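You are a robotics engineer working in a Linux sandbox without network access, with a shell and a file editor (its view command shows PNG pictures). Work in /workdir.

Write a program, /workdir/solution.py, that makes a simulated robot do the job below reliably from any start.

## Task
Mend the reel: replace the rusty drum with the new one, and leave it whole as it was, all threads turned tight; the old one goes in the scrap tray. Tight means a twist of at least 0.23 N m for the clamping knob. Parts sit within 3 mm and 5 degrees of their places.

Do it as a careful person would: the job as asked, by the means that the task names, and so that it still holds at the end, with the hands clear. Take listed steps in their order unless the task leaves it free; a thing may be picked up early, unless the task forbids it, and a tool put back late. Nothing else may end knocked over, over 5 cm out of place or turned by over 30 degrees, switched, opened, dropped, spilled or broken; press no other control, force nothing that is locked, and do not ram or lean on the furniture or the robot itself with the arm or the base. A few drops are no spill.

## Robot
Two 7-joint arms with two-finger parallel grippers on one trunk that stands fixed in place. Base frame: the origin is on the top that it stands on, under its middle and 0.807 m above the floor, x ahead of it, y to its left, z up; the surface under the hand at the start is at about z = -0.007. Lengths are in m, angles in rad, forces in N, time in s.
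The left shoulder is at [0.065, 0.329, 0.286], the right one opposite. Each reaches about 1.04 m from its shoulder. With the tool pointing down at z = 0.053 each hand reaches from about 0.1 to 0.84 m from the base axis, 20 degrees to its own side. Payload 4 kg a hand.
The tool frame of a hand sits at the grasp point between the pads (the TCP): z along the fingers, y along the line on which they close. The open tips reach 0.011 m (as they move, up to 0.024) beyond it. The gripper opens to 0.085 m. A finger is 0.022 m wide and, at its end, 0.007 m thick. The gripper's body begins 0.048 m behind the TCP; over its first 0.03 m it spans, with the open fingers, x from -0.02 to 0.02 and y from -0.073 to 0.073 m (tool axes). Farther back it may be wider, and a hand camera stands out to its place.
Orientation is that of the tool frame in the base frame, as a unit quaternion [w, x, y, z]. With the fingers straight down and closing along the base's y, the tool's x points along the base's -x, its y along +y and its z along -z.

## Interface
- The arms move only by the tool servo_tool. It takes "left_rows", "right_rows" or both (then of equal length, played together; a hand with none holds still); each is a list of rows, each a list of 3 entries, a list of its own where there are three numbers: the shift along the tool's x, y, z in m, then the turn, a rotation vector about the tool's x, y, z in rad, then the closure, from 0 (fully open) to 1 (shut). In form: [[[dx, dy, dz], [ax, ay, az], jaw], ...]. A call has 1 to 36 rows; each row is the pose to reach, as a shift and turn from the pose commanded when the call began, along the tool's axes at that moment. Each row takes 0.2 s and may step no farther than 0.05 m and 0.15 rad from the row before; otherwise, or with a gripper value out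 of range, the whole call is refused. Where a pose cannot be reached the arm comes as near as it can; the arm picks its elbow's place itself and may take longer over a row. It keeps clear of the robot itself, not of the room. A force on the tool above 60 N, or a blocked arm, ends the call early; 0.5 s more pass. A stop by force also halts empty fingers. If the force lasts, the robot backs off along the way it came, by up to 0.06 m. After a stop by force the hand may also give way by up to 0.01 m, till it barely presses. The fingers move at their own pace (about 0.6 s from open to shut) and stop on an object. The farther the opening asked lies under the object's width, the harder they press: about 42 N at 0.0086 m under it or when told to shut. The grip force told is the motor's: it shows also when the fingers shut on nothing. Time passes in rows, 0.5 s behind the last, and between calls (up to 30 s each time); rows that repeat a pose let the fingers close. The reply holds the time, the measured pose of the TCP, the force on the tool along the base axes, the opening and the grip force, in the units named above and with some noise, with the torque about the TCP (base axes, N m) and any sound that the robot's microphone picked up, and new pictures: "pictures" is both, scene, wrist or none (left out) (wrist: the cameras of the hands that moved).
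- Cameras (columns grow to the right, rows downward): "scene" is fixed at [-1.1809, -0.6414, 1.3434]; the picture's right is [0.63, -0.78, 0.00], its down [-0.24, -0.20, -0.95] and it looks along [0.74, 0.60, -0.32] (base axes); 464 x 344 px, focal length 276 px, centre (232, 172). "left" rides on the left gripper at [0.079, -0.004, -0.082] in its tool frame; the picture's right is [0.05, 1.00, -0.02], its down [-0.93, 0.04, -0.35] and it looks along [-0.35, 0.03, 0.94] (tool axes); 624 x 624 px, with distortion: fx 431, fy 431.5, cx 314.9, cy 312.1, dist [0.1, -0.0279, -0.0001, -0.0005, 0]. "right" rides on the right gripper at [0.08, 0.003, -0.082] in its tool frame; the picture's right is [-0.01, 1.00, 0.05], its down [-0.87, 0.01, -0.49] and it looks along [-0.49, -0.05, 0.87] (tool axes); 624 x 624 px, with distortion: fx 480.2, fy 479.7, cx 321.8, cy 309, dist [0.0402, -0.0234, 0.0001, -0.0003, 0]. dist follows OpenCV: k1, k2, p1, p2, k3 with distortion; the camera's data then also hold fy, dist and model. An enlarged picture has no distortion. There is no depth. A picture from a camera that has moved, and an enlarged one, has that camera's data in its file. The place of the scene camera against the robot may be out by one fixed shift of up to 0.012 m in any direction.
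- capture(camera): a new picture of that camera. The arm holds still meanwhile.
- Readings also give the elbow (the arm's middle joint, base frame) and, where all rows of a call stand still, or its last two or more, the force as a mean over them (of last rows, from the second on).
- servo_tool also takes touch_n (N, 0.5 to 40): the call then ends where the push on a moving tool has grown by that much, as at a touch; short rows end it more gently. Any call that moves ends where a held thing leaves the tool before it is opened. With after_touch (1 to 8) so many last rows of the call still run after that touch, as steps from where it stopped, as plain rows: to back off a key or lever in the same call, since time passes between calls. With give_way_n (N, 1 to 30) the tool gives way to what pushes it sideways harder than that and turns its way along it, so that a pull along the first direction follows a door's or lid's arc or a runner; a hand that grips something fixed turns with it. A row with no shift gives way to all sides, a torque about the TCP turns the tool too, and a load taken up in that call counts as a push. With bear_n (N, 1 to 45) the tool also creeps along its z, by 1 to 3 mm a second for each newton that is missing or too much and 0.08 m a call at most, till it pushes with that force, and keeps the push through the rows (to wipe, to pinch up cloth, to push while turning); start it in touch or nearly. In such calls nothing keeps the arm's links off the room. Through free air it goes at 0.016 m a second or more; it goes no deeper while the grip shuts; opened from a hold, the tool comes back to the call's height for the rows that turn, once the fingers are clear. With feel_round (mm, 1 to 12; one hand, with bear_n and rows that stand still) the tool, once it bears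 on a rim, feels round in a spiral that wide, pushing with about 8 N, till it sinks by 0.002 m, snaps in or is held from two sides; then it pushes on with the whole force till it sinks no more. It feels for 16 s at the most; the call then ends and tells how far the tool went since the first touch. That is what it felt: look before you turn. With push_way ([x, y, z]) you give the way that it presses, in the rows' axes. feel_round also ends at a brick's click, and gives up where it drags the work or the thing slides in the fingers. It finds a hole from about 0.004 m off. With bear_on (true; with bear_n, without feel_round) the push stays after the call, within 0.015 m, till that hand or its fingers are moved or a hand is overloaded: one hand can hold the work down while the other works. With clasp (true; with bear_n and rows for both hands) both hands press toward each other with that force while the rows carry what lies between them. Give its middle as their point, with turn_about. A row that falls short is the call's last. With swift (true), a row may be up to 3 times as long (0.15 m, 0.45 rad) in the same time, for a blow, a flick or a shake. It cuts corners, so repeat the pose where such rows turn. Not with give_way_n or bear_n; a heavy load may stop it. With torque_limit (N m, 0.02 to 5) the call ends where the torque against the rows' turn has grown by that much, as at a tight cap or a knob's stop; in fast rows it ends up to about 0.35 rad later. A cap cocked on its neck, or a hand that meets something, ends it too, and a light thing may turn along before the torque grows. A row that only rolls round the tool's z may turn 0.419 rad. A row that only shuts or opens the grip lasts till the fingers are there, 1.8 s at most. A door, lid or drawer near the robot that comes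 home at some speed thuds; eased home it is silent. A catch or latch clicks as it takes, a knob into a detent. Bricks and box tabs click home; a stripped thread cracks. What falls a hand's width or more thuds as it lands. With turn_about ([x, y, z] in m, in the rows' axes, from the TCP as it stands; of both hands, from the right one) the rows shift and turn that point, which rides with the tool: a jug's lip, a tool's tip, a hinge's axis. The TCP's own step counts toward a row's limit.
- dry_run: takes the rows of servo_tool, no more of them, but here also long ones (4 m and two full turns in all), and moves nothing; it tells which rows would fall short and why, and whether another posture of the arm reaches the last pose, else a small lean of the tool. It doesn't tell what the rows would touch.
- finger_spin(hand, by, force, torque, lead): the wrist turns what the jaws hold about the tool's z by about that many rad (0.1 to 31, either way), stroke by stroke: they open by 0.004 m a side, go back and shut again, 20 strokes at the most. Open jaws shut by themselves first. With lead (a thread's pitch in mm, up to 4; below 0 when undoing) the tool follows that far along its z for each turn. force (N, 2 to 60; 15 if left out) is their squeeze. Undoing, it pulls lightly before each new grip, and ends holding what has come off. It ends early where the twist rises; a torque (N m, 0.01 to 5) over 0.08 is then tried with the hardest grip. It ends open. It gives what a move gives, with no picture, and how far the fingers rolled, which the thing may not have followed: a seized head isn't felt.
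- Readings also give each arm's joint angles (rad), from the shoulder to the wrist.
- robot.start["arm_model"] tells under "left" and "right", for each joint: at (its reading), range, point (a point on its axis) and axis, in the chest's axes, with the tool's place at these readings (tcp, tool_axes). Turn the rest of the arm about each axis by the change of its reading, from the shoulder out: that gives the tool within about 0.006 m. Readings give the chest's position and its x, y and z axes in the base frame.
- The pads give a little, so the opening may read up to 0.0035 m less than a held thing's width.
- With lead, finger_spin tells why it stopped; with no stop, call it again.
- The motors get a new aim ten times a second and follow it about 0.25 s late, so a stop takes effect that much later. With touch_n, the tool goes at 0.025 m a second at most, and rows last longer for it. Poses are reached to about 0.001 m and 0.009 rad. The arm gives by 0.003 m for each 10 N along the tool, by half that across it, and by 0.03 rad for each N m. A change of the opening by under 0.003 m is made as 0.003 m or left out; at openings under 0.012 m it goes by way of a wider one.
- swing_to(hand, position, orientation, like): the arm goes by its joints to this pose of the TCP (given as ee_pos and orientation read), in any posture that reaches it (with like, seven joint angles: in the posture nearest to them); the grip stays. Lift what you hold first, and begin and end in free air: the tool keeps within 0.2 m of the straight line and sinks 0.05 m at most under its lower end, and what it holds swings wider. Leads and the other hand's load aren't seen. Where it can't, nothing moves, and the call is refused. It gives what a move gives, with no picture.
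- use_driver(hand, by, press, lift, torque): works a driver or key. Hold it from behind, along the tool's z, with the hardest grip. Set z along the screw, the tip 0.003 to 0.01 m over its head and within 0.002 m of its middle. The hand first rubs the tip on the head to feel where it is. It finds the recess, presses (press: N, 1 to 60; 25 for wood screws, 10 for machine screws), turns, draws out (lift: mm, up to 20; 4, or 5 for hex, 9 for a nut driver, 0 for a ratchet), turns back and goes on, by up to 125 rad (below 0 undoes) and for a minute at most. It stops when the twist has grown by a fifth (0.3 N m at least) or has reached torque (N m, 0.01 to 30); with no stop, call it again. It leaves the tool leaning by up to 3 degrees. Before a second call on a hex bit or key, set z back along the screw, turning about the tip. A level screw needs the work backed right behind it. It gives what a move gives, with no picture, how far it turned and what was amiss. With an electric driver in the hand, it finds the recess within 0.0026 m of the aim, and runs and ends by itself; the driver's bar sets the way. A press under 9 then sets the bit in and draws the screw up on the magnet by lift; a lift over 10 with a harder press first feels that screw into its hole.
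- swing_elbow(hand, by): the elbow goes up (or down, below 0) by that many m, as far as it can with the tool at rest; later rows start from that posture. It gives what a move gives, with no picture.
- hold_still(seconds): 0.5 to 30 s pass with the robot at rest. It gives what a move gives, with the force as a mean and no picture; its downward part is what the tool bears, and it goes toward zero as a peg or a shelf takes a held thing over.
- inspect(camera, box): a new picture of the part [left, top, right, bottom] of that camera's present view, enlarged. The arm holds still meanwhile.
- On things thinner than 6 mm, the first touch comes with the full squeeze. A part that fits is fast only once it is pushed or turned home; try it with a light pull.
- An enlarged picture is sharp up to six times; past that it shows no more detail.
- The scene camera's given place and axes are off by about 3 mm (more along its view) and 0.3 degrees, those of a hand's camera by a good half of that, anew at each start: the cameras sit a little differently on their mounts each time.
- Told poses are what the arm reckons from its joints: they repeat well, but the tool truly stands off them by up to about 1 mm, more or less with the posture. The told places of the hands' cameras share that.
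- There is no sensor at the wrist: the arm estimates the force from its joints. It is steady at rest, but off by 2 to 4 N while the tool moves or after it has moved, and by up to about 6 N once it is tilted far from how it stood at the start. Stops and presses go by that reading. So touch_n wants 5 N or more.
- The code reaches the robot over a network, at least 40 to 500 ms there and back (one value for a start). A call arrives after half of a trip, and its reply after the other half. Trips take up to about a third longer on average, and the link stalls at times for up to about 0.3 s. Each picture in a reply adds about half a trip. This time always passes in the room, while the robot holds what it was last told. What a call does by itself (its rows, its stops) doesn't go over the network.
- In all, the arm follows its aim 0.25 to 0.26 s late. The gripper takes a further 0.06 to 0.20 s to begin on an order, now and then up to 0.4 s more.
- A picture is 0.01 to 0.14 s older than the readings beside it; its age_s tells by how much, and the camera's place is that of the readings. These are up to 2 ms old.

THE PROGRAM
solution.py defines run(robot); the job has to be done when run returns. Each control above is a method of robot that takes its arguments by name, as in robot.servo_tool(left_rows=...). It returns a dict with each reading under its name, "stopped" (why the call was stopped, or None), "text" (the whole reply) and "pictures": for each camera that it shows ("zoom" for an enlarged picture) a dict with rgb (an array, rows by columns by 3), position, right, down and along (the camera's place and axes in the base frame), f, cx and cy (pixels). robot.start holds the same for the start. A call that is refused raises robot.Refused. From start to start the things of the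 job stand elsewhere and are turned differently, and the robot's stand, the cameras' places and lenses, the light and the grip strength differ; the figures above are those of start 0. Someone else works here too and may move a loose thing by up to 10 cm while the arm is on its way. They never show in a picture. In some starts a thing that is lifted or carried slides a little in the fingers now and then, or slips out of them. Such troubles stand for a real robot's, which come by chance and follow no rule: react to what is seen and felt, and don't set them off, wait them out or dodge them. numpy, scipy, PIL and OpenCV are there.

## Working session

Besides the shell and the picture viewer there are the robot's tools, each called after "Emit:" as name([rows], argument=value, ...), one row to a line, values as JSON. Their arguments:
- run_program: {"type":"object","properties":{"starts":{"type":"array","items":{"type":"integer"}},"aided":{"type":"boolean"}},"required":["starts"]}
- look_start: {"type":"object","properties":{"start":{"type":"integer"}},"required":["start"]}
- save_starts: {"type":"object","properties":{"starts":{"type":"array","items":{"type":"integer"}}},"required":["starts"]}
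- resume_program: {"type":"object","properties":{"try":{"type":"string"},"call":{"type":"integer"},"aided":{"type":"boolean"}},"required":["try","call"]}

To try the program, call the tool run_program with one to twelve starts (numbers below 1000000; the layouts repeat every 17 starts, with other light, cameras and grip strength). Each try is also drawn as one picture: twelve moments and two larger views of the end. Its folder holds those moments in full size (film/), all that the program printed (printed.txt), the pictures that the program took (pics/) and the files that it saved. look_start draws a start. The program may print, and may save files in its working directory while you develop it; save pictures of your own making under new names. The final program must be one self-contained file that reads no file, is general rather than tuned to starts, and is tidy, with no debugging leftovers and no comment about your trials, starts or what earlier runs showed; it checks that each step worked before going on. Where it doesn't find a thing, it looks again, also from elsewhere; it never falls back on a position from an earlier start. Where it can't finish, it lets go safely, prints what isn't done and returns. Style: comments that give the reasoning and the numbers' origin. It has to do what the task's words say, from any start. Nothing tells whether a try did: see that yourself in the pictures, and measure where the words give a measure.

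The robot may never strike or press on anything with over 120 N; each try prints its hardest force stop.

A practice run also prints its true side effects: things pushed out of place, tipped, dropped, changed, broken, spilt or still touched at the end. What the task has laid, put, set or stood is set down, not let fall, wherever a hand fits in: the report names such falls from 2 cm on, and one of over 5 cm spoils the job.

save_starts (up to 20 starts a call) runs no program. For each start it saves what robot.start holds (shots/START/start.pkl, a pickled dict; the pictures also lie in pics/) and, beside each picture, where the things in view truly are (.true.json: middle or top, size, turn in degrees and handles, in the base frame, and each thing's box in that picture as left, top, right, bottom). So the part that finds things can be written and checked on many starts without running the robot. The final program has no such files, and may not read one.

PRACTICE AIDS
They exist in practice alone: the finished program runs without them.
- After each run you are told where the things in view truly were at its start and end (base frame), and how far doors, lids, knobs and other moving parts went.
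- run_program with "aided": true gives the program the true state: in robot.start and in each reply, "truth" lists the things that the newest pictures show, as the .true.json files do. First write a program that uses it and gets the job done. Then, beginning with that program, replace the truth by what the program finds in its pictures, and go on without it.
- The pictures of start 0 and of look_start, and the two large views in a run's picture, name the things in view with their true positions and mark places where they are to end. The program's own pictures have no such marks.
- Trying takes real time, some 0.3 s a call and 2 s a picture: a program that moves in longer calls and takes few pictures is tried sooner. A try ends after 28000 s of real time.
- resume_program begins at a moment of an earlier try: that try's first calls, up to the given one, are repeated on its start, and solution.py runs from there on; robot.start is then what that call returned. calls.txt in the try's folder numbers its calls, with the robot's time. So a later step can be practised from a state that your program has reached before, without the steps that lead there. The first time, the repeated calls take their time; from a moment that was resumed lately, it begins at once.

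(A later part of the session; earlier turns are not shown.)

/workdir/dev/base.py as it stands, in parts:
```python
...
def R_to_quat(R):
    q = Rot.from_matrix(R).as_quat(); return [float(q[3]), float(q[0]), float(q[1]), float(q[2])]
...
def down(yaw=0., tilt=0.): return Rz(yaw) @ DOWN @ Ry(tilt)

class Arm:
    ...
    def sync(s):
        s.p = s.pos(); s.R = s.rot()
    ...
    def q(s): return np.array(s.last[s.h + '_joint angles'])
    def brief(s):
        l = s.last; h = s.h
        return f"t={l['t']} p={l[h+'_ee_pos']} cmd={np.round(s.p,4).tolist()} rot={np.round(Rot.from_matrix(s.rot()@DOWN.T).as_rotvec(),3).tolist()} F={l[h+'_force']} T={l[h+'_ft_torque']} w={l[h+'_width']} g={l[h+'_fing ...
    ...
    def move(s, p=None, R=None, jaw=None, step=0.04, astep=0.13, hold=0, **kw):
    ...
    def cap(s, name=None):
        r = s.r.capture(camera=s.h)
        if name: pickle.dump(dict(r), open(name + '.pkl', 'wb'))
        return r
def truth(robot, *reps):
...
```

```bash
cd /workdir && ls -R runs/002_start9 | head -60; cut -c1-400 runs/002_start9/printed.txt | head -80; cat runs/002_start9/calls.txt | cut -c1-200
```

```text
runs/002_start9:
a.pkl
b.pkl
c.pkl
calls.txt
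d.pkl
e.pkl
film
film.png
pics
printed.txt
solution.py

runs/002_start9/film:
00_0s.png
01_0s.png
02_5s.png
03_5s.png
04_5s.png
05_5s.png
06_12s.png
07_12s.png
08_12s.png
09_12s.png
10_14s.png
11_14s.png

runs/002_start9/pics:
000_left.json
000_left.png
000_right.json
000_right.png
000_scene.json
000_scene.png
001_zoom.json
001_zoom.png
003_zoom.json
003_zoom.png
004_zoom.json
004_zoom.png
005_zoom.json
005_zoom.png
007_right.json
007_right.png
010_right.json
010_right.png
011_zoom.json
011_zoom.png
013_right.json
013_right.png
017_right.json
017_right.png
019_right.json
019_right.png
dict_keys(['stopped', 'text', 't', 'left_ee_pos', 'left_orientation', 'left_force', 'left_ft_torque', 'left_width', 'left_finger_force', 'left_joint angles', 'left_elbow', 'right_ee_pos', 'right_orientation', 'right_force', 'right_ft_torque', 'right_width', 'right_finger_force', 'right_joint angles', 'right_elbow', 'chest position', 'chest axes', 'head pan, tilt', 'truth', 'pictures', 'arm_model']
[{'name': 'reel frame', 'centre': [0.248, -0.044, 0.033], 'size': [0.16, 0.098, 0.068], 'yaw': -67.0, 'tilt': 0, 'foot_top_z': [-0.001, 0.067]}, {'name': 'new drum', 'centre': [0.218, -0.324, 0.014], 'size': [0.051, 0.051, 0.015], 'yaw': -32.0, 'tilt': 0, 'foot_top_z': [0.007, 0.022]}, {'name': 'strap spool', 'centre': [0.248, -0.044, 0.034], 'size': [0.088, 0.088, 0.032], 'yaw': -67.0, 'tilt': 0,
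['Refused', '__class__', '__copy__', '__deepcopy__', '__delattr__', '__dict__', '__dir__', '__doc__', '__eq__', '__firstlineno__', '__format__', '__ge__', '__getattr__', '__getattribute__', '__getstate__', '__gt__', '__hash__', '__init__', '__init_subclass__', '__le__', '__lt__', '__module__', '__ne__', '__new__', '__reduce__', '__reduce_ex__', '__repr__', '__setattr__', '__sizeof__', '__static_at
3.09 times; it has an f, cx and cy of its own
dict_keys(['stopped', 'text', '3.09 times; it has an f, cx and cy of its own', 'truth', 'pictures'])
STOP stopped in row 6 (right hand): the force on the tool passed its limit at 60 N (the readings are from after the stop); the commanded pose is now the measured one
t: 3.4
left_ee_pos: [0.3734, 0.3358, 0.1816]
left_orientation: [0.001, -0.001, 1.0, 0.0]
left_force: [0.1, 0.2, -0.3]
left_ft_torque: [0.01, 0.02, 0.24]
left_width: 0.0852
left_finger_force: 0.0
left_joint angles: [-0.951, 0.459, -1.241, 2.082, 0.532, 0.97, 2.564]
left_elbow: [0.1569, 0.4831, 0.6658]
right_ee_pos: [0.3031, -0.161, 0.2707]
right_orientation: [-0.108, -0.003, 0.994, 0.0]
right_force: [1.4, -1.3, -0.8]
right_ft_torque: [0.04, 0.16, -0.09]
right_width: 0.0852
right_finger_force: 0.0
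right_joint angles: [1.379, 0.232, 1.08, 1.861, -0.269, 1.391, 2.937]
right_elbow: [0.0879, -0.2309, 0.6939]
right joints allow a turn about the tool's z of: [6.283, -0.175]
the right forearm leant on something, up to 26 N
chest position: [-0.0002, 0.0, 0.2859]
chest axes: [[1.0, 0.0, 0.0005], [0.0, 1.0, 0.0], [-0.0005, 0.0, 1.0]]
head pan, tilt: [0.003, 1.176]
stops so far: 1, the hardest at 60 N
stopped in row 6 (right hand): the force on the tool passed its limit at 60 N (the readings are from after the stop); the commanded pose is now the measured one
taken dict_keys(['stopped', 'text', 'taken', 'truth', 'pictures']) [{'name': 'reel frame', 'centre': [0.248, -0.044, 0.033], 'size': [0.16, 0.098, 0.068], 'yaw': -67.0, 'tilt': 0, 'foot_top_z': [-0.001, 0.067]}, {'name': 'new drum', 'centre': [0.218, -0.324, 0.014], 'size': [0.051, 0.051, 0.015], 'yaw': -32.0, 'tilt': 0, 'foot_top_z': [0.007, 0.022]}, {'name': 'strap spool', 'centre': [0.248, -0.0
t=5.3 p=[0.2506, -0.0452, 0.1083] cmd=[0.248, -0.044, 0.11] rot=[-0.01, -0.002, -0.006] F=[0.0, -0.6, 1.1] T=[0.07, -0.08, -0.08] w=0.0852 g=0.0 stop=None q=[1.63, 0.504, 0.88, 2.149, -0.567, 0.745, 2.758]
t=6.9 p=[0.2207, -0.0447, 0.0984] cmd=[0.218, -0.044, 0.1] rot=[-0.008, -0.505, -0.012] F=[-0.5, 1.2, 1.1] T=[-0.17, 0.08, -0.03] w=0.0852 g=0.0 stop=None q=[2.335, 0.716, 1.175, 2.375, -0.492, 0.346, 2.271]
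STOP stopped in row 8 (right hand): the arm was blocked; the commanded pose is now the measured one
t=11.7 p=[0.3137, -0.3234, 0.1992] cmd=[0.3137, -0.3234, 0.1992] rot=[-0.002, 0.287, -0.004] F=[0.7, 1.1, 0.6] T=[-0.28, 0.06, 0.04] w=0.0852 g=0.1 stop=stopped in row 8 (right hand): the arm was blocked; the commanded pose is now the measured one q=[-0.161, 0.244, -0.215, 2.016, 0.042, 1.173, 3.06]
t=13.5 p=[0.2535, -0.3235, 0.0878] cmd=[0.238, -0.324, 0.06] rot=[-0.006, 0.058, 0.006] F=[-0.1, -0.5, 0.3] T=[0.05, -0.1, -0.11] w=0.0852 g=0.1 stop=None q=[-0.382, 0.3, -0.503, 2.532, 0.349, 0.426, 2.719]
t: 13.5
left_ee_pos: [0.3734, 0.3357, 0.1814]
left_orientation: [0.0, -0.001, 1.0, 0.0]
left_force: [0.3, 0.3, -0.5]
left_ft_torque: [-0.01, 0.02, 0.2]
left_width: 0.0852
left_finger_force: 0.1
left_joint angles: [-0.951, 0.459, -1.241, 2.082, 0.532, 0.97, 2.564]
left_elbow: [0.1569, 0.4831, 0.6658]
right_ee_pos: [0.2535, -0.3235, 0.0878]
right_orientation: [-0.029, -0.003, 1.0, -0.003]
right_force: [-0.1, -0.5, 0.3]
right_ft_torque: [0.05, -0.1, -0.11]
right_width: 0.0852
right_finger_force: 0.1
right_joint angles: [-0.382, 0.3, -0.503, 2.532, 0.349, 0.426, 2.719]
right_elbow: [0.1699, -0.3808, 0.689]
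right hand out of reach, approached as far as the arm can: row 4 (row 4: joint 4 at its end (1 is at the shoulder); short by 0.032 m and 0.052 rad)
right joints allow a turn about the tool's z of: [5.934, -1.92]
chest position: [-0.0001, 0.0, 0.2859]
chest axes: [[1.0, 0.0, 0.0], [0.0, 1.0, 0.0], [0.0, 0.0, 1.0]]
head pan, tilt: [0.003, 1.176]
stops so far: 2, the hardest at 60 N
1 0.1 s inspect
2 1.4 s servo_tool
3 1.5 s inspect
4 1.6 s inspect
5 1.7 s inspect
6 3.4 s servo_tool
7 3.5 s capture
8 5.3 s servo_tool
9 5.4 s capture
10 5.5 s inspect
11 6.9 s servo_tool
12 7.0 s capture
13 8.5 s servo_tool
14 11.7 s servo_tool
15 11.7 s capture
16 13.5 s servo_tool
17 13.6 s capture
```

View /workdir/runs/002_start9/film.png

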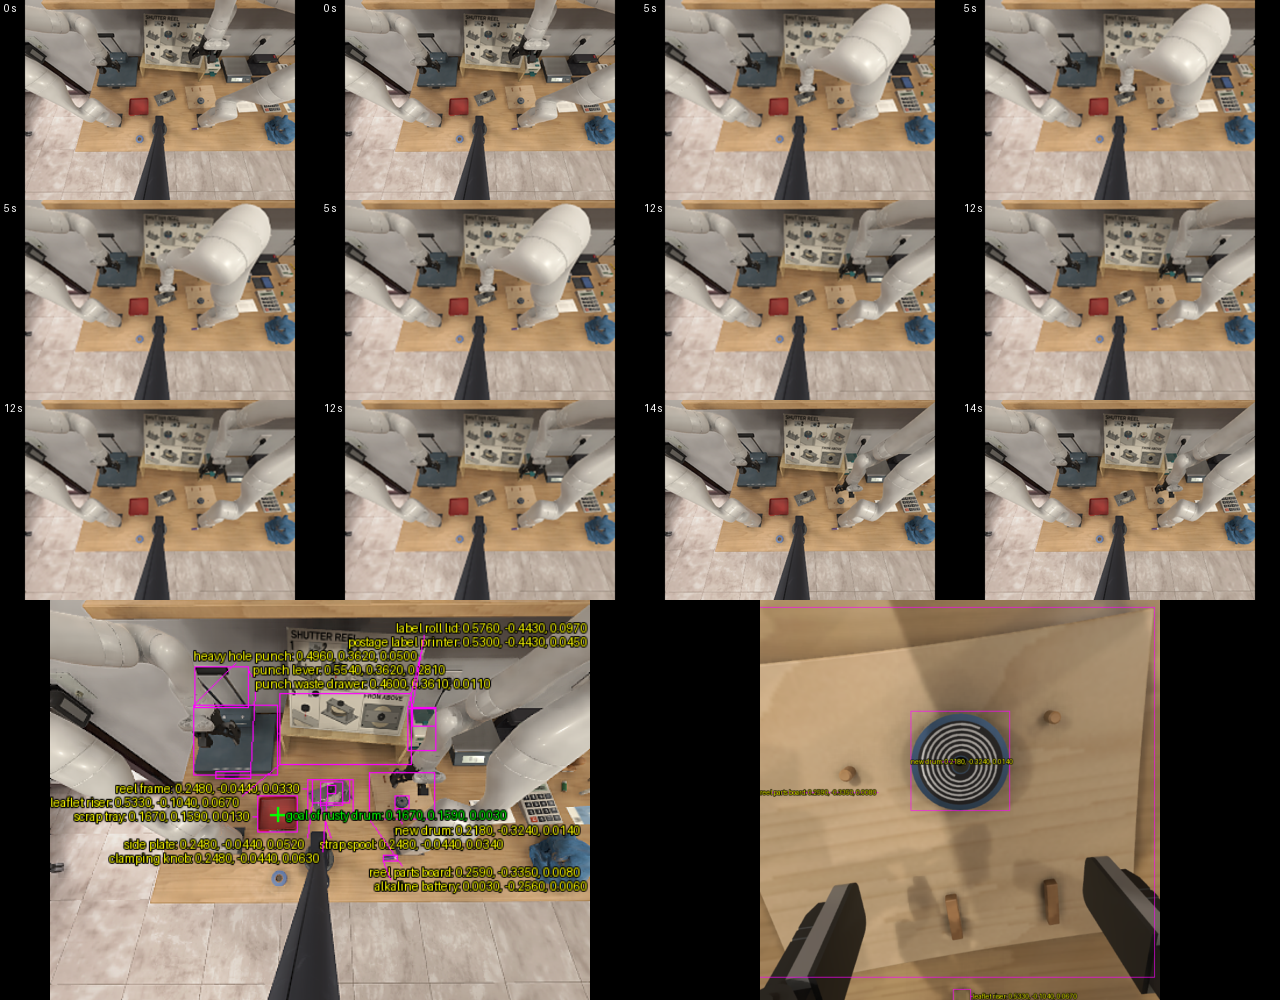

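```bash
cd /workdir && cat > dev/mont.py <<'EOF'
import sys,cv2,numpy as np
out=sys.argv[1]; cols=int(sys.argv[2]); sz=int(sys.argv[3]); fs=sys.argv[4:]
ims=[]
for f in fs:
    im=cv2.imread(f); h,w=im.shape[:2]; k=sz/max(h,w)
    im=cv2.resize(im,None,fx=k,fy=k,interpolation=cv2.INTER_AREA if k<1 else cv2.INTER_CUBIC)
    c=np.zeros((sz,sz,3),np.uint8); c[:im.shape[0],:im.shape[1]]=im[:sz,:sz]
    cv2.putText(c,'/'.join(f.split('/')[-3:]).replace('/pics','')[-36:],(3,12),0,0.4,(0,255,255),1)
    ims.append(c)
while len(ims)%cols: ims.append(np.zeros_like(ims[0]))
cv2.imwrite(out,np.vstack([np.hstack(ims[i:i+cols]) for i in range(0,len(ims),cols)]))
EOF
P=runs/002_start9/pics; python3 dev/mont.py /tmp/a.png 3 624 $P/003_zoom.png $P/004_zoom.png $P/005_zoom.png $P/010_right.png $P/011_zoom.png $P/013_right.png; cat $P/011_zoom.json; python3 -c "
import cv2
for f in ['003','004','011']: print(cv2.imread('$P/'+f+'_zoom.png').shape)"
```

```text
{"position": [0.1737, -0.0484, 0.1914], "right": [0.077, 0.9946, 0.0694], "down": [0.9128, -0.0983, 0.3963], "along": [0.4011, 0.0328, -0.9154], "f": 992.0, "cx": 339.4, "cy": 560.7, "age_s": 0.037}(344, 464, 3)
(344, 464, 3)
(624, 624, 3)
```

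View /tmp/a.png

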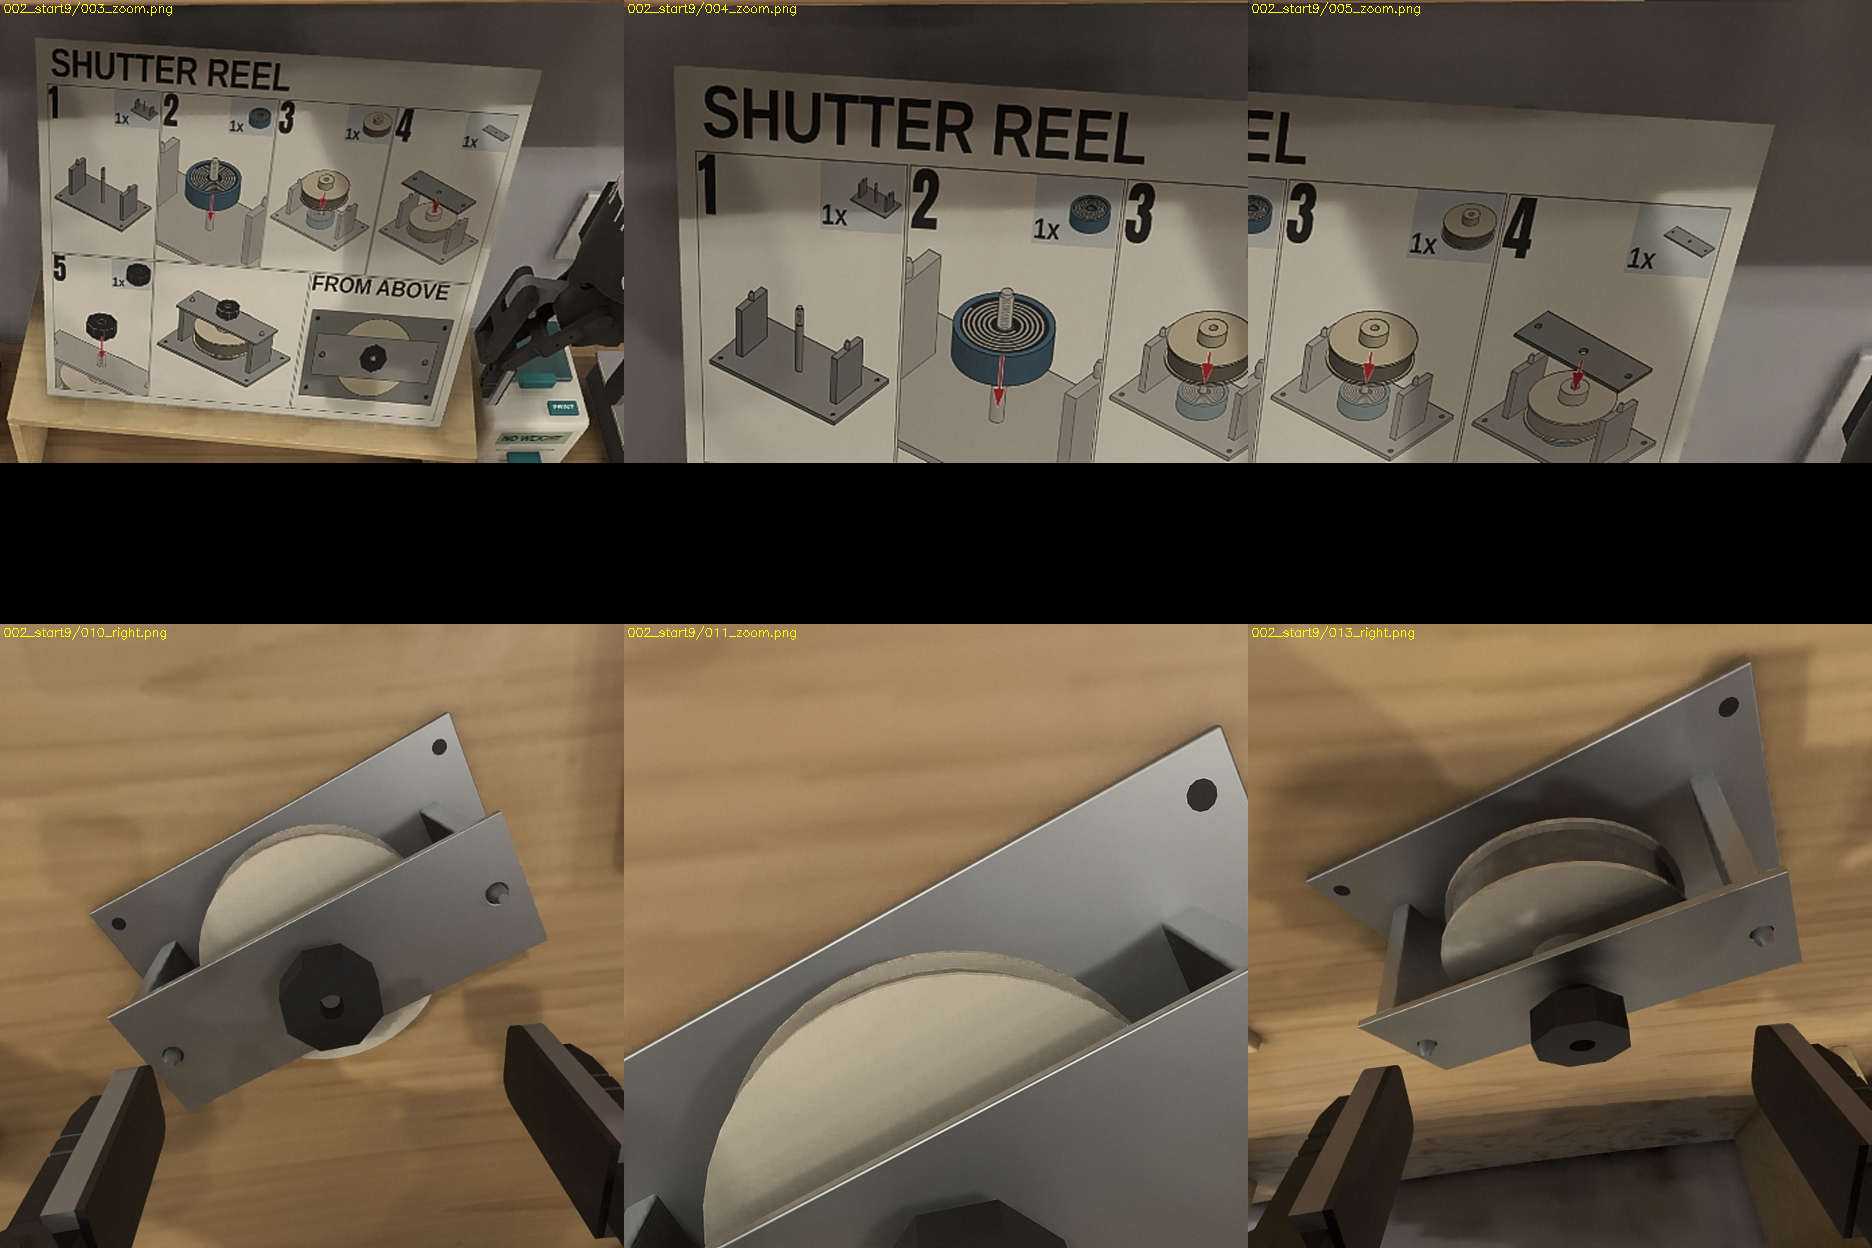

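```bash
cd /workdir && P=runs/002_start9/pics; python3 dev/mont.py /tmp/a.png 3 624 $P/007_right.png $P/017_right.png $P/019_right.png; grep -o "'name': '[a-z ]*'" runs/002_start9/printed.txt | sort | uniq -c; cat shots/*/pics/*.true.json | grep -o '"name": "[A-Za-z ]*"' | sort | uniq -c
```

```text
      1 'name': 'alkaline battery'
      2 'name': 'clamping knob'
      2 'name': 'heavy hole punch'
      2 'name': 'label roll lid'
      2 'name': 'leaflet riser'
      2 'name': 'new drum'
      1 'name': 'postage label printer print button'
      2 'name': 'punch lever'
      2 'name': 'punch pins'
      2 'name': 'punch waste drawer'
      2 'name': 'reel frame'
      2 'name': 'reel leaflet'
      2 'name': 'reel parts board'
      2 'name': 'reel scrap'
      2 'name': 'scrap tray'
      2 'name': 'side plate'
      2 'name': 'strap spool'
      6 "name": "alkaline battery"
     33 "name": "clamping knob"
     24 "name": "heavy hole punch"
     51 "name": "label roll lid"
     51 "name": "leaflet riser"
     48 "name": "new drum"
      3 "name": "postage label printer cord"
      9 "name": "postage label printer plug"
     42 "name": "postage label printer print button"
     39 "name": "postage label printer"
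     51 "name": "punch lever"
     24 "name": "punch pins"
     30 "name": "punch waste drawer"
     51 "name": "reel frame"
     51 "name": "reel leaflet"
     51 "name": "reel parts board"
     45 "name": "reel scrap"
     51 "name": "scrap tray"
     51 "name": "side plate"
     51 "name": "strap spool"
```

View /tmp/a.png

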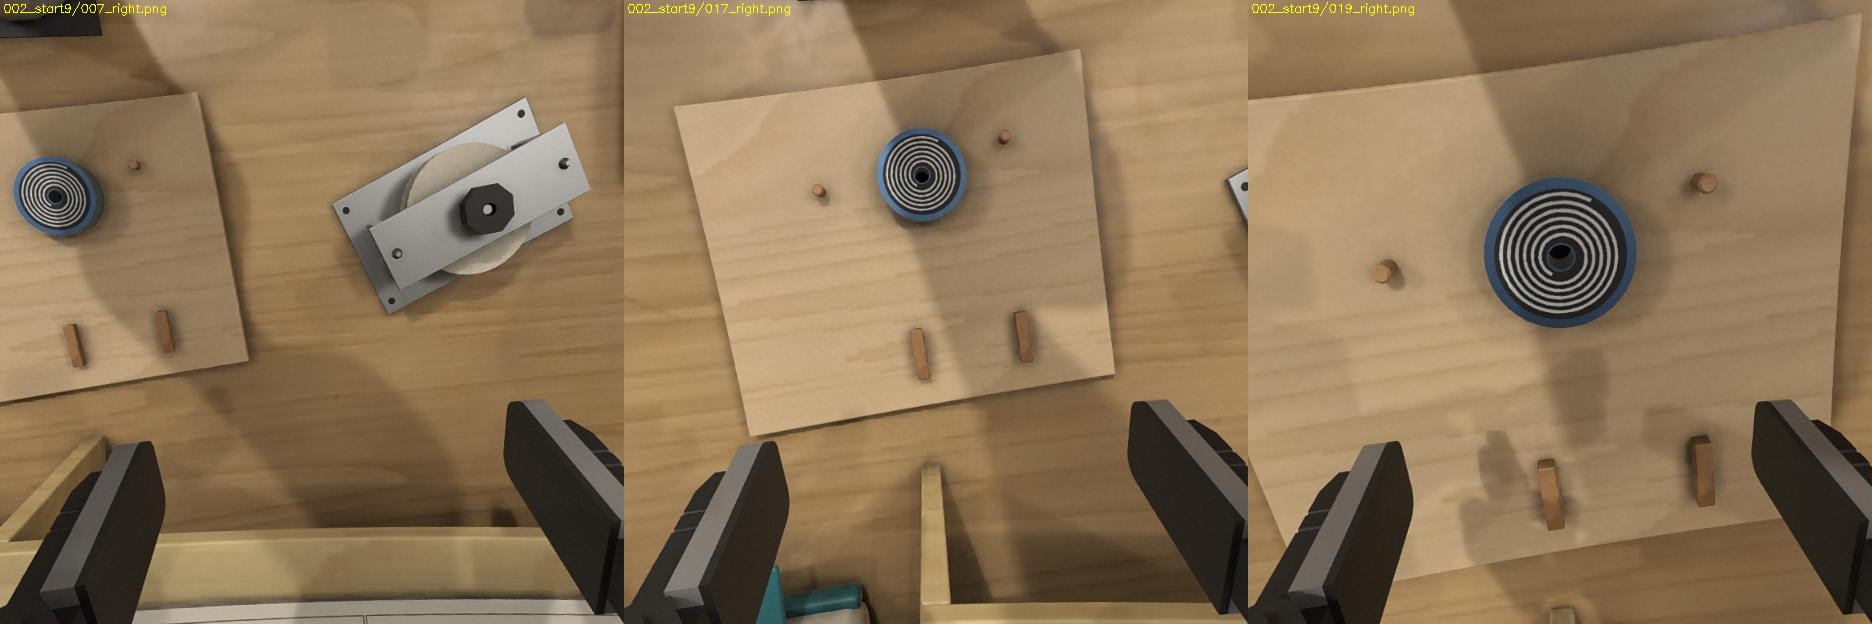

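Emit:
save_starts(starts=[17,18,19,25,26,34,35,36,42,43,1001,1002,1003])

```text
shots/17: start.pkl, pics/000_scene.true.json, pics/000_right.true.json, pics/000_left.true.json
shots/18: start.pkl, pics/000_scene.true.json, pics/000_right.true.json, pics/000_left.true.json
shots/19: start.pkl, pics/000_scene.true.json, pics/000_right.true.json, pics/000_left.true.json
shots/25: start.pkl, pics/000_scene.true.json, pics/000_right.true.json, pics/000_left.true.json
shots/26: start.pkl, pics/000_scene.true.json, pics/000_right.true.json, pics/000_left.true.json
shots/34: start.pkl, pics/000_scene.true.json, pics/000_right.true.json, pics/000_left.true.json
shots/35: start.pkl, pics/000_scene.true.json, pics/000_right.true.json, pics/000_left.true.json
shots/36: start.pkl, pics/000_scene.true.json, pics/000_right.true.json, pics/000_left.true.json
shots/42: start.pkl, pics/000_scene.true.json, pics/000_right.true.json, pics/000_left.true.json
shots/43: start.pkl, pics/000_scene.true.json, pics/000_right.true.json, pics/000_left.true.json
shots/1001: start.pkl, pics/000_scene.true.json, pics/000_right.true.json, pics/000_left.true.json
shots/1002: start.pkl, pics/000_scene.true.json, pics/000_right.true.json, pics/000_left.true.json
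shots/1003: start.pkl, pics/000_scene.true.json, pics/000_right.true.json, pics/000_left.true.json
```

```bash
cd /workdir && python3 -c "
import pickle,json,numpy as np
for s in sorted([0,1,2,8,9,15,16,17, 18, 19, 25, 26, 34, 35, 36, 42, 43, 1001, 1002, 1003],key=lambda s:s%17):
    d=pickle.load(open(f'shots/{s}/start.pkl','rb'))
    T={}
    for t in json.load(open(f'shots/{s}/pics/000_scene.true.json'))['things']: T[t['name']]=t
    print(s,s%17,d['right_ee_pos'],[(T[n]['centre'],T[n]['size'][0],T[n]['yaw'],T[n]['tilt']) if n in T else None for n in ['reel frame','new drum','clamping knob','scrap tray']])
for h in ['left','right']:
    m=d['arm_model'][h]; P=np.array(m['point']+[m['tcp']]); print(np.linalg.norm(P[3]-P[1]),np.linalg.norm(P[5]-P[3]),np.linalg.norm(P[7]-P[5]),P[0],P[1])
for s in range(17):
    d=pickle.load(open(f'shots/{s}/start.pkl','rb')); print(s,d['left_joint angles'],d['right_joint angles'])
"
```

```text
0 0 [0.3767, -0.004, 0.2443] [([0.186, 0.057, 0.029], 0.167, -72.0, 0), ([0.205, -0.121, 0.009], 0.053, 140.0, 0), None, ([0.251, 0.337, 0.008], 0.159, -113.0, 0)]
17 0 [0.3757, -0.0266, 0.2482] [([0.186, 0.057, 0.029], 0.167, -72.0, 0), ([0.205, -0.121, 0.009], 0.053, 140.0, 0), None, ([0.251, 0.337, 0.008], 0.159, -113.0, 0)]
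34 0 [0.3732, -0.0486, 0.2848] [([0.186, 0.057, 0.029], 0.167, -72.0, 0), ([0.205, -0.121, 0.009], 0.053, 140.0, 0), None, ([0.251, 0.337, 0.008], 0.159, -113.0, 0)]
1003 0 [0.3752, -0.0249, 0.2552] [([0.186, 0.057, 0.029], 0.167, -72.0, 0), ([0.205, -0.121, 0.009], 0.053, 140.0, 0), None, ([0.251, 0.337, 0.008], 0.159, -113.0, 0)]
1 1 [0.3977, -0.2302, 0.2518] [([0.217, -0.054, 0.034], 0.162, -111.0, 0), ([0.355, -0.241, 0.015], 0.051, 124.0, 0), ([0.217, -0.054, 0.063], 0.032, 2.0, 0), ([0.281, 0.229, 0.014], 0.144, -90.0, 0)]
18 1 [0.4443, -0.3129, 0.249] [([0.217, -0.054, 0.034], 0.162, -111.0, 0), ([0.355, -0.241, 0.015], 0.051, 124.0, 0), None, ([0.281, 0.229, 0.014], 0.144, -90.0, 0)]
35 1 [0.3977, -0.2309, 0.2671] [([0.217, -0.054, 0.034], 0.162, -111.0, 0), ([0.355, -0.241, 0.015], 0.051, 124.0, 0), ([0.217, -0.054, 0.063], 0.032, 2.0, 0), ([0.281, 0.229, 0.014], 0.144, -90.0, 0)]
2 2 [0.3702, -0.2724, 0.2624] [([0.199, -0.031, 0.031], 0.161, -97.0, 0), ([0.335, -0.355, 0.011], 0.051, -67.0, 0), ([0.199, -0.031, 0.06], 0.032, 113.0, 0), ([0.207, 0.227, 0.011], 0.147, -102.0, 0)]
19 2 [0.3986, -0.2298, 0.3116] [([0.199, -0.031, 0.031], 0.161, -97.0, 0), ([0.335, -0.355, 0.011], 0.051, -67.0, 0), ([0.199, -0.031, 0.06], 0.032, 113.0, 0), ([0.207, 0.227, 0.011], 0.147, -102.0, 0)]
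36 2 [0.3735, -0.2682, 0.2793] [([0.199, -0.031, 0.031], 0.161, -97.0, 0), ([0.335, -0.355, 0.011], 0.051, -67.0, 0), None, ([0.207, 0.227, 0.011], 0.147, -102.0, 0)]
8 8 [0.3821, -0.2557, 0.3483] [([0.179, -0.03, 0.028], 0.163, -88.0, 0), None, None, ([0.299, 0.214, 0.006], 0.142, -98.0, 0)]
25 8 [0.3753, -0.2653, 0.2754] [([0.179, -0.03, 0.028], 0.163, -88.0, 0), ([0.217, -0.286, 0.008], 0.052, -170.0, 0), ([0.179, -0.03, 0.057], 0.033, -88.0, 0), ([0.299, 0.214, 0.006], 0.142, -98.0, 0)]
42 8 [0.3981, -0.2306, 0.3452] [([0.179, -0.03, 0.028], 0.163, -88.0, 0), ([0.217, -0.286, 0.008], 0.052, -170.0, 0), None, ([0.299, 0.214, 0.006], 0.142, -98.0, 0)]
9 9 [0.3071, -0.2174, 0.3505] [([0.248, -0.044, 0.033], 0.16, -67.0, 0), ([0.218, -0.324, 0.014], 0.051, -32.0, 0), ([0.248, -0.044, 0.063], 0.032, -17.0, 0), ([0.167, 0.159, 0.013], 0.146, -87.0, 0)]
26 9 [0.3059, -0.2188, 0.3167] [([0.248, -0.044, 0.033], 0.16, -67.0, 0), ([0.218, -0.324, 0.014], 0.051, -32.0, 0), ([0.248, -0.044, 0.063], 0.032, -17.0, 0), ([0.167, 0.159, 0.013], 0.146, -87.0, 0)]
43 9 [0.3711, -0.2718, 0.3067] [([0.248, -0.044, 0.033], 0.16, -67.0, 0), ([0.218, -0.324, 0.014], 0.051, -32.0, 0), ([0.248, -0.044, 0.063], 0.032, -17.0, 0), ([0.167, 0.159, 0.013], 0.146, -87.0, 0)]
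15 15 [0.3604, -0.2858, 0.2486] [([0.201, -0.037, 0.03], 0.17, -82.0, 0), ([0.316, -0.27, 0.01], 0.054, -140.0, 0), ([0.201, -0.037, 0.062], 0.034, -55.0, 0), ([0.22, 0.179, 0.007], 0.152, -119.0, 0)]
1001 15 [0.3653, -0.279, 0.3523] [([0.201, -0.037, 0.03], 0.17, -82.0, 0), ([0.316, -0.27, 0.01], 0.054, -140.0, 0), ([0.201, -0.037, 0.062], 0.034, -55.0, 0), ([0.22, 0.179, 0.007], 0.152, -119.0, 0)]
16 16 [0.3754, 0.0237, 0.338] [([0.253, 0.221, 0.026], 0.158, -92.0, 0), ([0.315, 0.038, 0.008], 0.05, 115.0, 0), ([0.253, 0.221, 0.055], 0.032, -134.0, 0), ([0.272, 0.441, 0.006], 0.145, -97.0, 0)]
1002 16 [0.3687, 0.0708, 0.2725] [([0.253, 0.221, 0.026], 0.158, -92.0, 0), ([0.315, 0.038, 0.008], 0.05, 115.0, 0), ([0.253, 0.221, 0.055], 0.032, -134.0, 0), ([0.272, 0.441, 0.006], 0.145, -97.0, 0)]
0.4208630893770562 0.31439759859133787 0.30950027463638863 [ 0.06    0.33   -0.1283] [0.0619 0.335  0.    ]
0.4208066182939617 0.3144861364193977 0.3095005492725336 [ 0.06   -0.33   -0.1283] [ 0.0643 -0.3333  0.    ]
0 [1.693, -0.494, 1.318, 1.721, 0.478, 1.559, 2.723] [0.787, 0.4, -0.016, 1.56, 0.007, 1.18, 2.337]
1 [0.531, 0.417, -0.08, 1.4, 0.033, 1.326, 2.527] [-0.346, 0.246, -0.77, 1.843, 0.188, 1.127, 2.651]
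2 [0.483, 0.225, -0.265, 1.47, 0.059, 1.456, 2.395] [2.115, -0.581, 1.395, 1.963, 0.588, 1.337, 2.236]
3 [0.089, 0.171, 0.658, 1.656, -0.106, 1.347, -2.555] [0.883, 0.471, -0.005, 1.349, 0.002, 1.319, 2.253]
4 [-0.148, 0.202, -0.613, 1.546, 0.119, 1.429, 2.669] [-0.087, 0.36, -0.709, 1.648, 0.246, 1.225, 2.47]
5 [-0.009, 0.389, -0.689, 1.559, 0.253, 1.285, 2.426] [-0.881, 0.667, -1.587, 1.639, 0.668, 1.525, 2.396]
6 [0.23, 0.438, -0.466, 1.518, 0.204, 1.234, 2.414] [1.922, -0.569, 1.388, 1.691, 0.557, 1.566, 2.571]
7 [-0.276, 0.239, 0.445, 1.574, -0.105, 1.349, -2.409] [0.904, 0.489, 0.002, 1.319, 0.0, 1.333, 2.239]
8 [0.531, 0.23, -0.209, 1.47, 0.049, 1.449, 2.4] [2.241, -0.677, 1.21, 1.703, 0.632, 1.686, 2.105]
9 [-0.949, 0.459, -1.239, 2.082, 0.532, 0.97, 2.564] [1.424, -0.187, 0.834, 1.829, 0.14, 1.44, 2.524]
10 [-0.278, -0.014, 0.0, 1.738, 0.002, 1.417, -2.861] [0.866, 0.424, 0.007, 1.326, -0.003, 1.391, 2.285]
11 [0.454, 0.229, -0.3, 1.506, 0.068, 1.415, 2.386] [2.15, -0.714, 1.114, 1.766, 0.637, 1.71, 2.091]
12 [0.384, 0.197, -0.346, 1.496, 0.066, 1.461, 2.412] [0.391, 0.016, -0.113, 1.81, 0.002, 1.316, 2.635]
13 [0.349, 0.209, 0.918, 1.588, -0.168, 1.428, -2.557] [0.834, 0.414, -0.005, 1.407, 0.002, 1.323, 2.302]
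14 [0.648, 0.202, 1.183, 1.616, -0.188, 1.452, -2.59] [0.944, 0.464, 0.075, 1.18, -0.035, 1.499, 2.267]
15 [0.253, 0.183, 0.026, 2.112, -0.007, 0.845, 2.922] [-1.892, -0.675, -1.302, 1.974, -0.658, 1.417, -2.363]
16 [-0.192, 0.271, 0.534, 1.445, -0.136, 1.463, -2.417] [0.834, 0.393, -0.01, 1.265, 0.003, 1.485, 2.299]
```

```bash
cd /workdir && cat >> dev/base.py <<'EOF'

Z = np.array([0, 0, 1.])
SH = {'left': np.array([0.06, 0.33, 0.2857]), 'right': np.array([0.06, -0.33, 0.2857])}
L1, L2, L3 = 0.4208, 0.3144, 0.3095
def wrap(a): return (a + np.pi) % (2 * np.pi) - np.pi
def posture(h, p, R):
    t = R[:, 2]; w = p - L3 * t - SH[h]; d = np.linalg.norm(w)
    az = np.arctan2(w[1], w[0]); rad = np.array([np.cos(az), np.sin(az), 0]); n = np.cross(Z, rad)
    q4 = np.arccos(np.clip((d * d - L1 ** 2 - L2 ** 2) / (2 * L1 * L2), -1, 1))
    q2 = np.arctan2(w @ rad, w[2]) - np.arctan2(L2 * np.sin(q4), L1 + L2 * np.cos(q4))
    f = np.sin(q2 + q4) * rad + np.cos(q2 + q4) * Z
    a6 = np.cross(f, t); q6 = np.arctan2(np.linalg.norm(a6), f @ t); a6 /= np.linalg.norm(a6)
    q5 = np.arctan2(np.cross(n, a6) @ f, n @ a6); x0 = np.cross(t, a6)
    q7 = np.arctan2(np.cross(x0, R[:, 0]) @ t, x0 @ R[:, 0])
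    s = 1 if h == 'left' else -1
    return np.array([-s * az, q2, 0, q4, s * q5, q6, s * q7])
def swing(A, p, R):
    p = np.array(p, float); q = posture(A.h, p, R)
    A.last = A.r.swing_to(hand=A.h, position=p.tolist(), orientation=R_to_quat(R), like=q.tolist())
    A.p = p; A.R = R
    print('swing', np.round(q, 2), A.brief(), extra(A.last))
def cam(a, tilt=0.):
    "tool pointing down with the camera toward azimuth a"
    return down(a - np.pi, tilt)
def extra(r):
    skip = ('t:', 'left_', 'right_', 'chest', 'head', 'left joints', 'right joints')
    return [l for l in r['text'].split('\n') if not l.startswith(skip)]
def jaw(w): return float(np.clip(1 - w / 0.085, 0, 1))
def show(r, *names):
    for x in r['truth']:
        if any(n in x['name'] for n in names): print('   TRUE', x['name'], x['centre'], x['size'], x['yaw'], x['tilt'], x['foot_top_z'])
EOF
cat > dev/e2.py <<'EOF'
def run(robot):
    T = truth(robot)
    L = Arm(robot, 'left'); A = Arm(robot, 'right')
    swing(L, [0.2, 0.62, 0.22], cam(1.1))
    c = np.array(T['reel frame']['centre']); yaw = np.radians(T['reel frame']['yaw'])
    k = T['clamping knob']; kz = k['centre'][2]
    swing(A, [c[0], c[1], 0.2], cam(1.0))
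    A.cap()
    for a in [-1.2, -0.2, 0.9, 2.0, 3.1]:
        A.move([c[0], c[1], kz + 0.045], cam(a), astep=0.14, hold=2); print(A.brief(), extra(A.last)); A.cap()
    A.move([c[0]-0.06, c[1], kz+0.0], cam(3.1, -0.8)) if False else None
    for w in [0.07, 0.05, 0.03, 0.01, 0.0, 0.085]:
        A.move(jaw=jaw(w), hold=3); print(w, A.brief()); A.cap()
    ky = np.radians(k['yaw'])
    A.move(R=cam(ky + np.pi / 4), jaw=jaw(0.05)); 
    A.move([c[0], c[1], kz + 0.017], step=0.01, hold=2); print(A.brief()); show(A.cap(), 'knob')
    robot.inspect(camera='scene', box=[220, 130, 300, 200])
    A.move(jaw=jaw(0.027), hold=3); print(A.brief()); show(A.cap(), 'knob')
    for i in range(8):
        A.last = robot.finger_spin(hand='right', by=-6.28, lead=-1.5, force=25); A.sync(); print(A.brief(), extra(A.last)); show(A.cap(), 'knob', 'frame')
        if A.last['right_finger_force'] > 3: break
EOF
cat dev/base.py dev/e2.py > solution.py
```

```text
(no output)
```

Emit:
run_program(starts=[1], aided=true)

```text
start 1: the program ran to its end; ended at 259 s after 43 calls; force stops 0; side effects: reel knob is still touched; picture: runs/004_start1/film.png
truly, at the start (base frame, m): reel frame middle [0.217, -0.054, 0.034], turned -111.0 degrees; new drum middle [0.355, -0.241, 0.015], turned 124.0 degrees; strap spool middle [0.217, -0.054, 0.035], turned -111.0 degrees; side plate middle [0.217, -0.054, 0.053], turned -111.0 degrees; clamping knob middle [0.217, -0.054, 0.063], turned 2.0 degrees; reel scrap top [0.281, 0.229, 0.004], turned -90.0 degrees; reel leaflet middle [0.633, -0.023, 0.267], turned -87.0 degrees; leaflet riser middle [0.615, -0.024, 0.067], turned -87.0 degrees; reel parts board middle [0.345, -0.311, 0.008], turned -106.0 degrees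; label roll lid middle [0.67, -0.362, 0.094], turned to -0.0 degrees (shut 0.0, open 100.0); postage label printer middle [0.625, -0.363, 0.044], turned -88.0 degrees; scrap tray middle [0.281, 0.229, 0.014], turned -90.0 degrees; punch lever middle [0.635, 0.442, 0.283], turned to -0.0 degrees (shut 0.0, open 60.0)
truly, at the end (base frame, m): reel frame middle [0.219, -0.055, 0.034], turned -107.0 degrees; new drum middle [0.355, -0.241, 0.015], turned 124.0 degrees; strap spool middle [0.219, -0.055, 0.035], turned -107.0 degrees; side plate middle [0.219, -0.055, 0.053], turned -107.0 degrees; clamping knob middle [0.218, -0.055, 0.075], turned -118.0 degrees; reel scrap top [0.281, 0.229, 0.004], turned -90.0 degrees; reel leaflet middle [0.633, -0.023, 0.267], turned -87.0 degrees; leaflet riser middle [0.615, -0.024, 0.067], turned -87.0 degrees; reel parts board middle [0.345, -0.311, 0.008], turned -106.0 degrees; scrap tray middle [0.281, 0.229, 0.014], turned -90.0 degrees; sticky tape middle [0.023, 0.201, 0.009], turned -107.0 degrees; punch lever middle [0.635, 0.442, 0.283], turned to -0.0 degrees (shut 0.0, open 60.0); punch waste drawer middle [0.54, 0.44, 0.012], slid to 0.0 (shut 0.0, open 0.118); heavy hole punch middle [0.576, 0.441, 0.051], turned -88.0 degrees
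truly, parts that move: label roll lid turns from 0 (shut) to 100 (open) degrees: -0 at the start, -0 to -0 on the way, -0 at the end; punch lever turns from 0 (shut) to 60 (open) degrees: -0 at the start, -0 to -0 on the way, -0 at the end; punch waste drawer slides from 0 (shut) to 118 (open) mm: 0 at the start, 0 to 0 on the way, 0 at the end
RUE reel frame [0.217, -0.054, 0.034] [0.162, 0.099, 0.069] -111.0 0 [0.0, 0.069]
   TRUE clamping knob [0.217, -0.054, 0.065] [0.032, 0.032, 0.017] 2.0 0 [0.056, 0.073]
t=120.2 p=[0.2168, -0.0541, 0.0829] cmd=[0.2168, -0.0541, 0.0829] rot=[-0.002, -0.008, 0.815] F=[-0.1, -0.4, -0.2] T=[0.18, 0.0, -0.08] w=0.0476 g=0.4 stop=None q=[0.321, 0.691, -1.056, 2.218, 0.929, 0.777, 1.939] ['stops so far: 1', 'fingers rolled: -6.283', 'strokes: 3']
   TRUE reel frame [0.217, -0.054, 0.034] [0.162, 0.099, 0.069] -110.0 0 [0.0, 0.069]
   TRUE clamping knob [0.217, -0.054, 0.066] [0.032, 0.032, 0.017] 2.0 0 [0.057, 0.074]
t=159.7 p=[0.2159, -0.0536, 0.0846] cmd=[0.2159, -0.0536, 0.0846] rot=[0.006, -0.002, 0.816] F=[-0.4, -1.1, 0.7] T=[0.22, -0.06, -0.12] w=0.0476 g=0.1 stop=None q=[0.304, 0.695, -1.073, 2.217, 0.92, 0.78, 1.953] ['stops so far: 1', 'fingers rolled: -6.283', 'strokes: 3']
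   TRUE reel frame [0.216, -0.054, 0.034] [0.162, 0.099, 0.069] -110.0 0 [0.0, 0.069]
   TRUE clamping knob [0.216, -0.054, 0.067] [0.032, 0.032, 0.017] 1.0 0 [0.058, 0.076]
t=197.8 p=[0.216, -0.0551, 0.0855] cmd=[0.216, -0.0551, 0.0855] rot=[0.0, 0.016, 0.821] F=[-0.4, -0.7, -0.6] T=[0.13, -0.03, -0.13] w=0.0476 g=0.1 stop=None q=[0.29, 0.709, -1.091, 2.204, 0.906, 0.806, 1.972] ['stops so far: 1', 'fingers rolled: -6.283', 'strokes: 3']
   TRUE reel frame [0.216, -0.055, 0.034] [0.162, 0.099, 0.069] -109.0 0 [0.0, 0.069]
   TRUE clamping knob [0.216, -0.055, 0.068] [0.032, 0.032, 0.017] 2.0 0 [0.06, 0.077]
t=237.2 p=[0.2176, -0.0552, 0.0867] cmd=[0.2176, -0.0552, 0.0867] rot=[-0.014, -0.002, 0.823] F=[0.9, -1.4, 0.1] T=[0.27, 0.25, -0.21] w=0.0476 g=0.1 stop=None q=[0.307, 0.7, -1.087, 2.206, 0.92, 0.817, 1.95] ['stops so far: 1', 'fingers rolled: -6.283', 'strokes: 3']
   TRUE reel frame [0.218, -0.056, 0.034] [0.162, 0.099, 0.069] -108.0 0 [0.0, 0.069]
   TRUE clamping knob [0.218, -0.056, 0.069] [0.032, 0.032, 0.017] 2.0 0 [0.061, 0.078]
t=258.5 p=[0.2179, -0.0567, 0.0931] cmd=[0.2179, -0.0567, 0.0931] rot=[-0.012, -0.009, 1.869] F=[-1.5, -0.9, -0.7] T=[0.19, -0.27, -0.24] w=0.0323 g=82.8 stop=it has come off its thread and is still held q=[0.208, 0.853, -1.328, 2.211, 1.063, 1.011, 2.833] ['stops so far: 1', 'fingers rolled: -4.189', 'strokes: 2', 'stopped: it has come off its thread and is still held']
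   TRUE reel frame [0.219, -0.055, 0.034] [0.162, 0.099, 0.069] -107.0 0 [0.0, 0.069]
   TRUE clamping knob [0.218, -0.055, 0.075] [0.032, 0.032, 0.017] -118.0 1 [0.066, 0.084]
```

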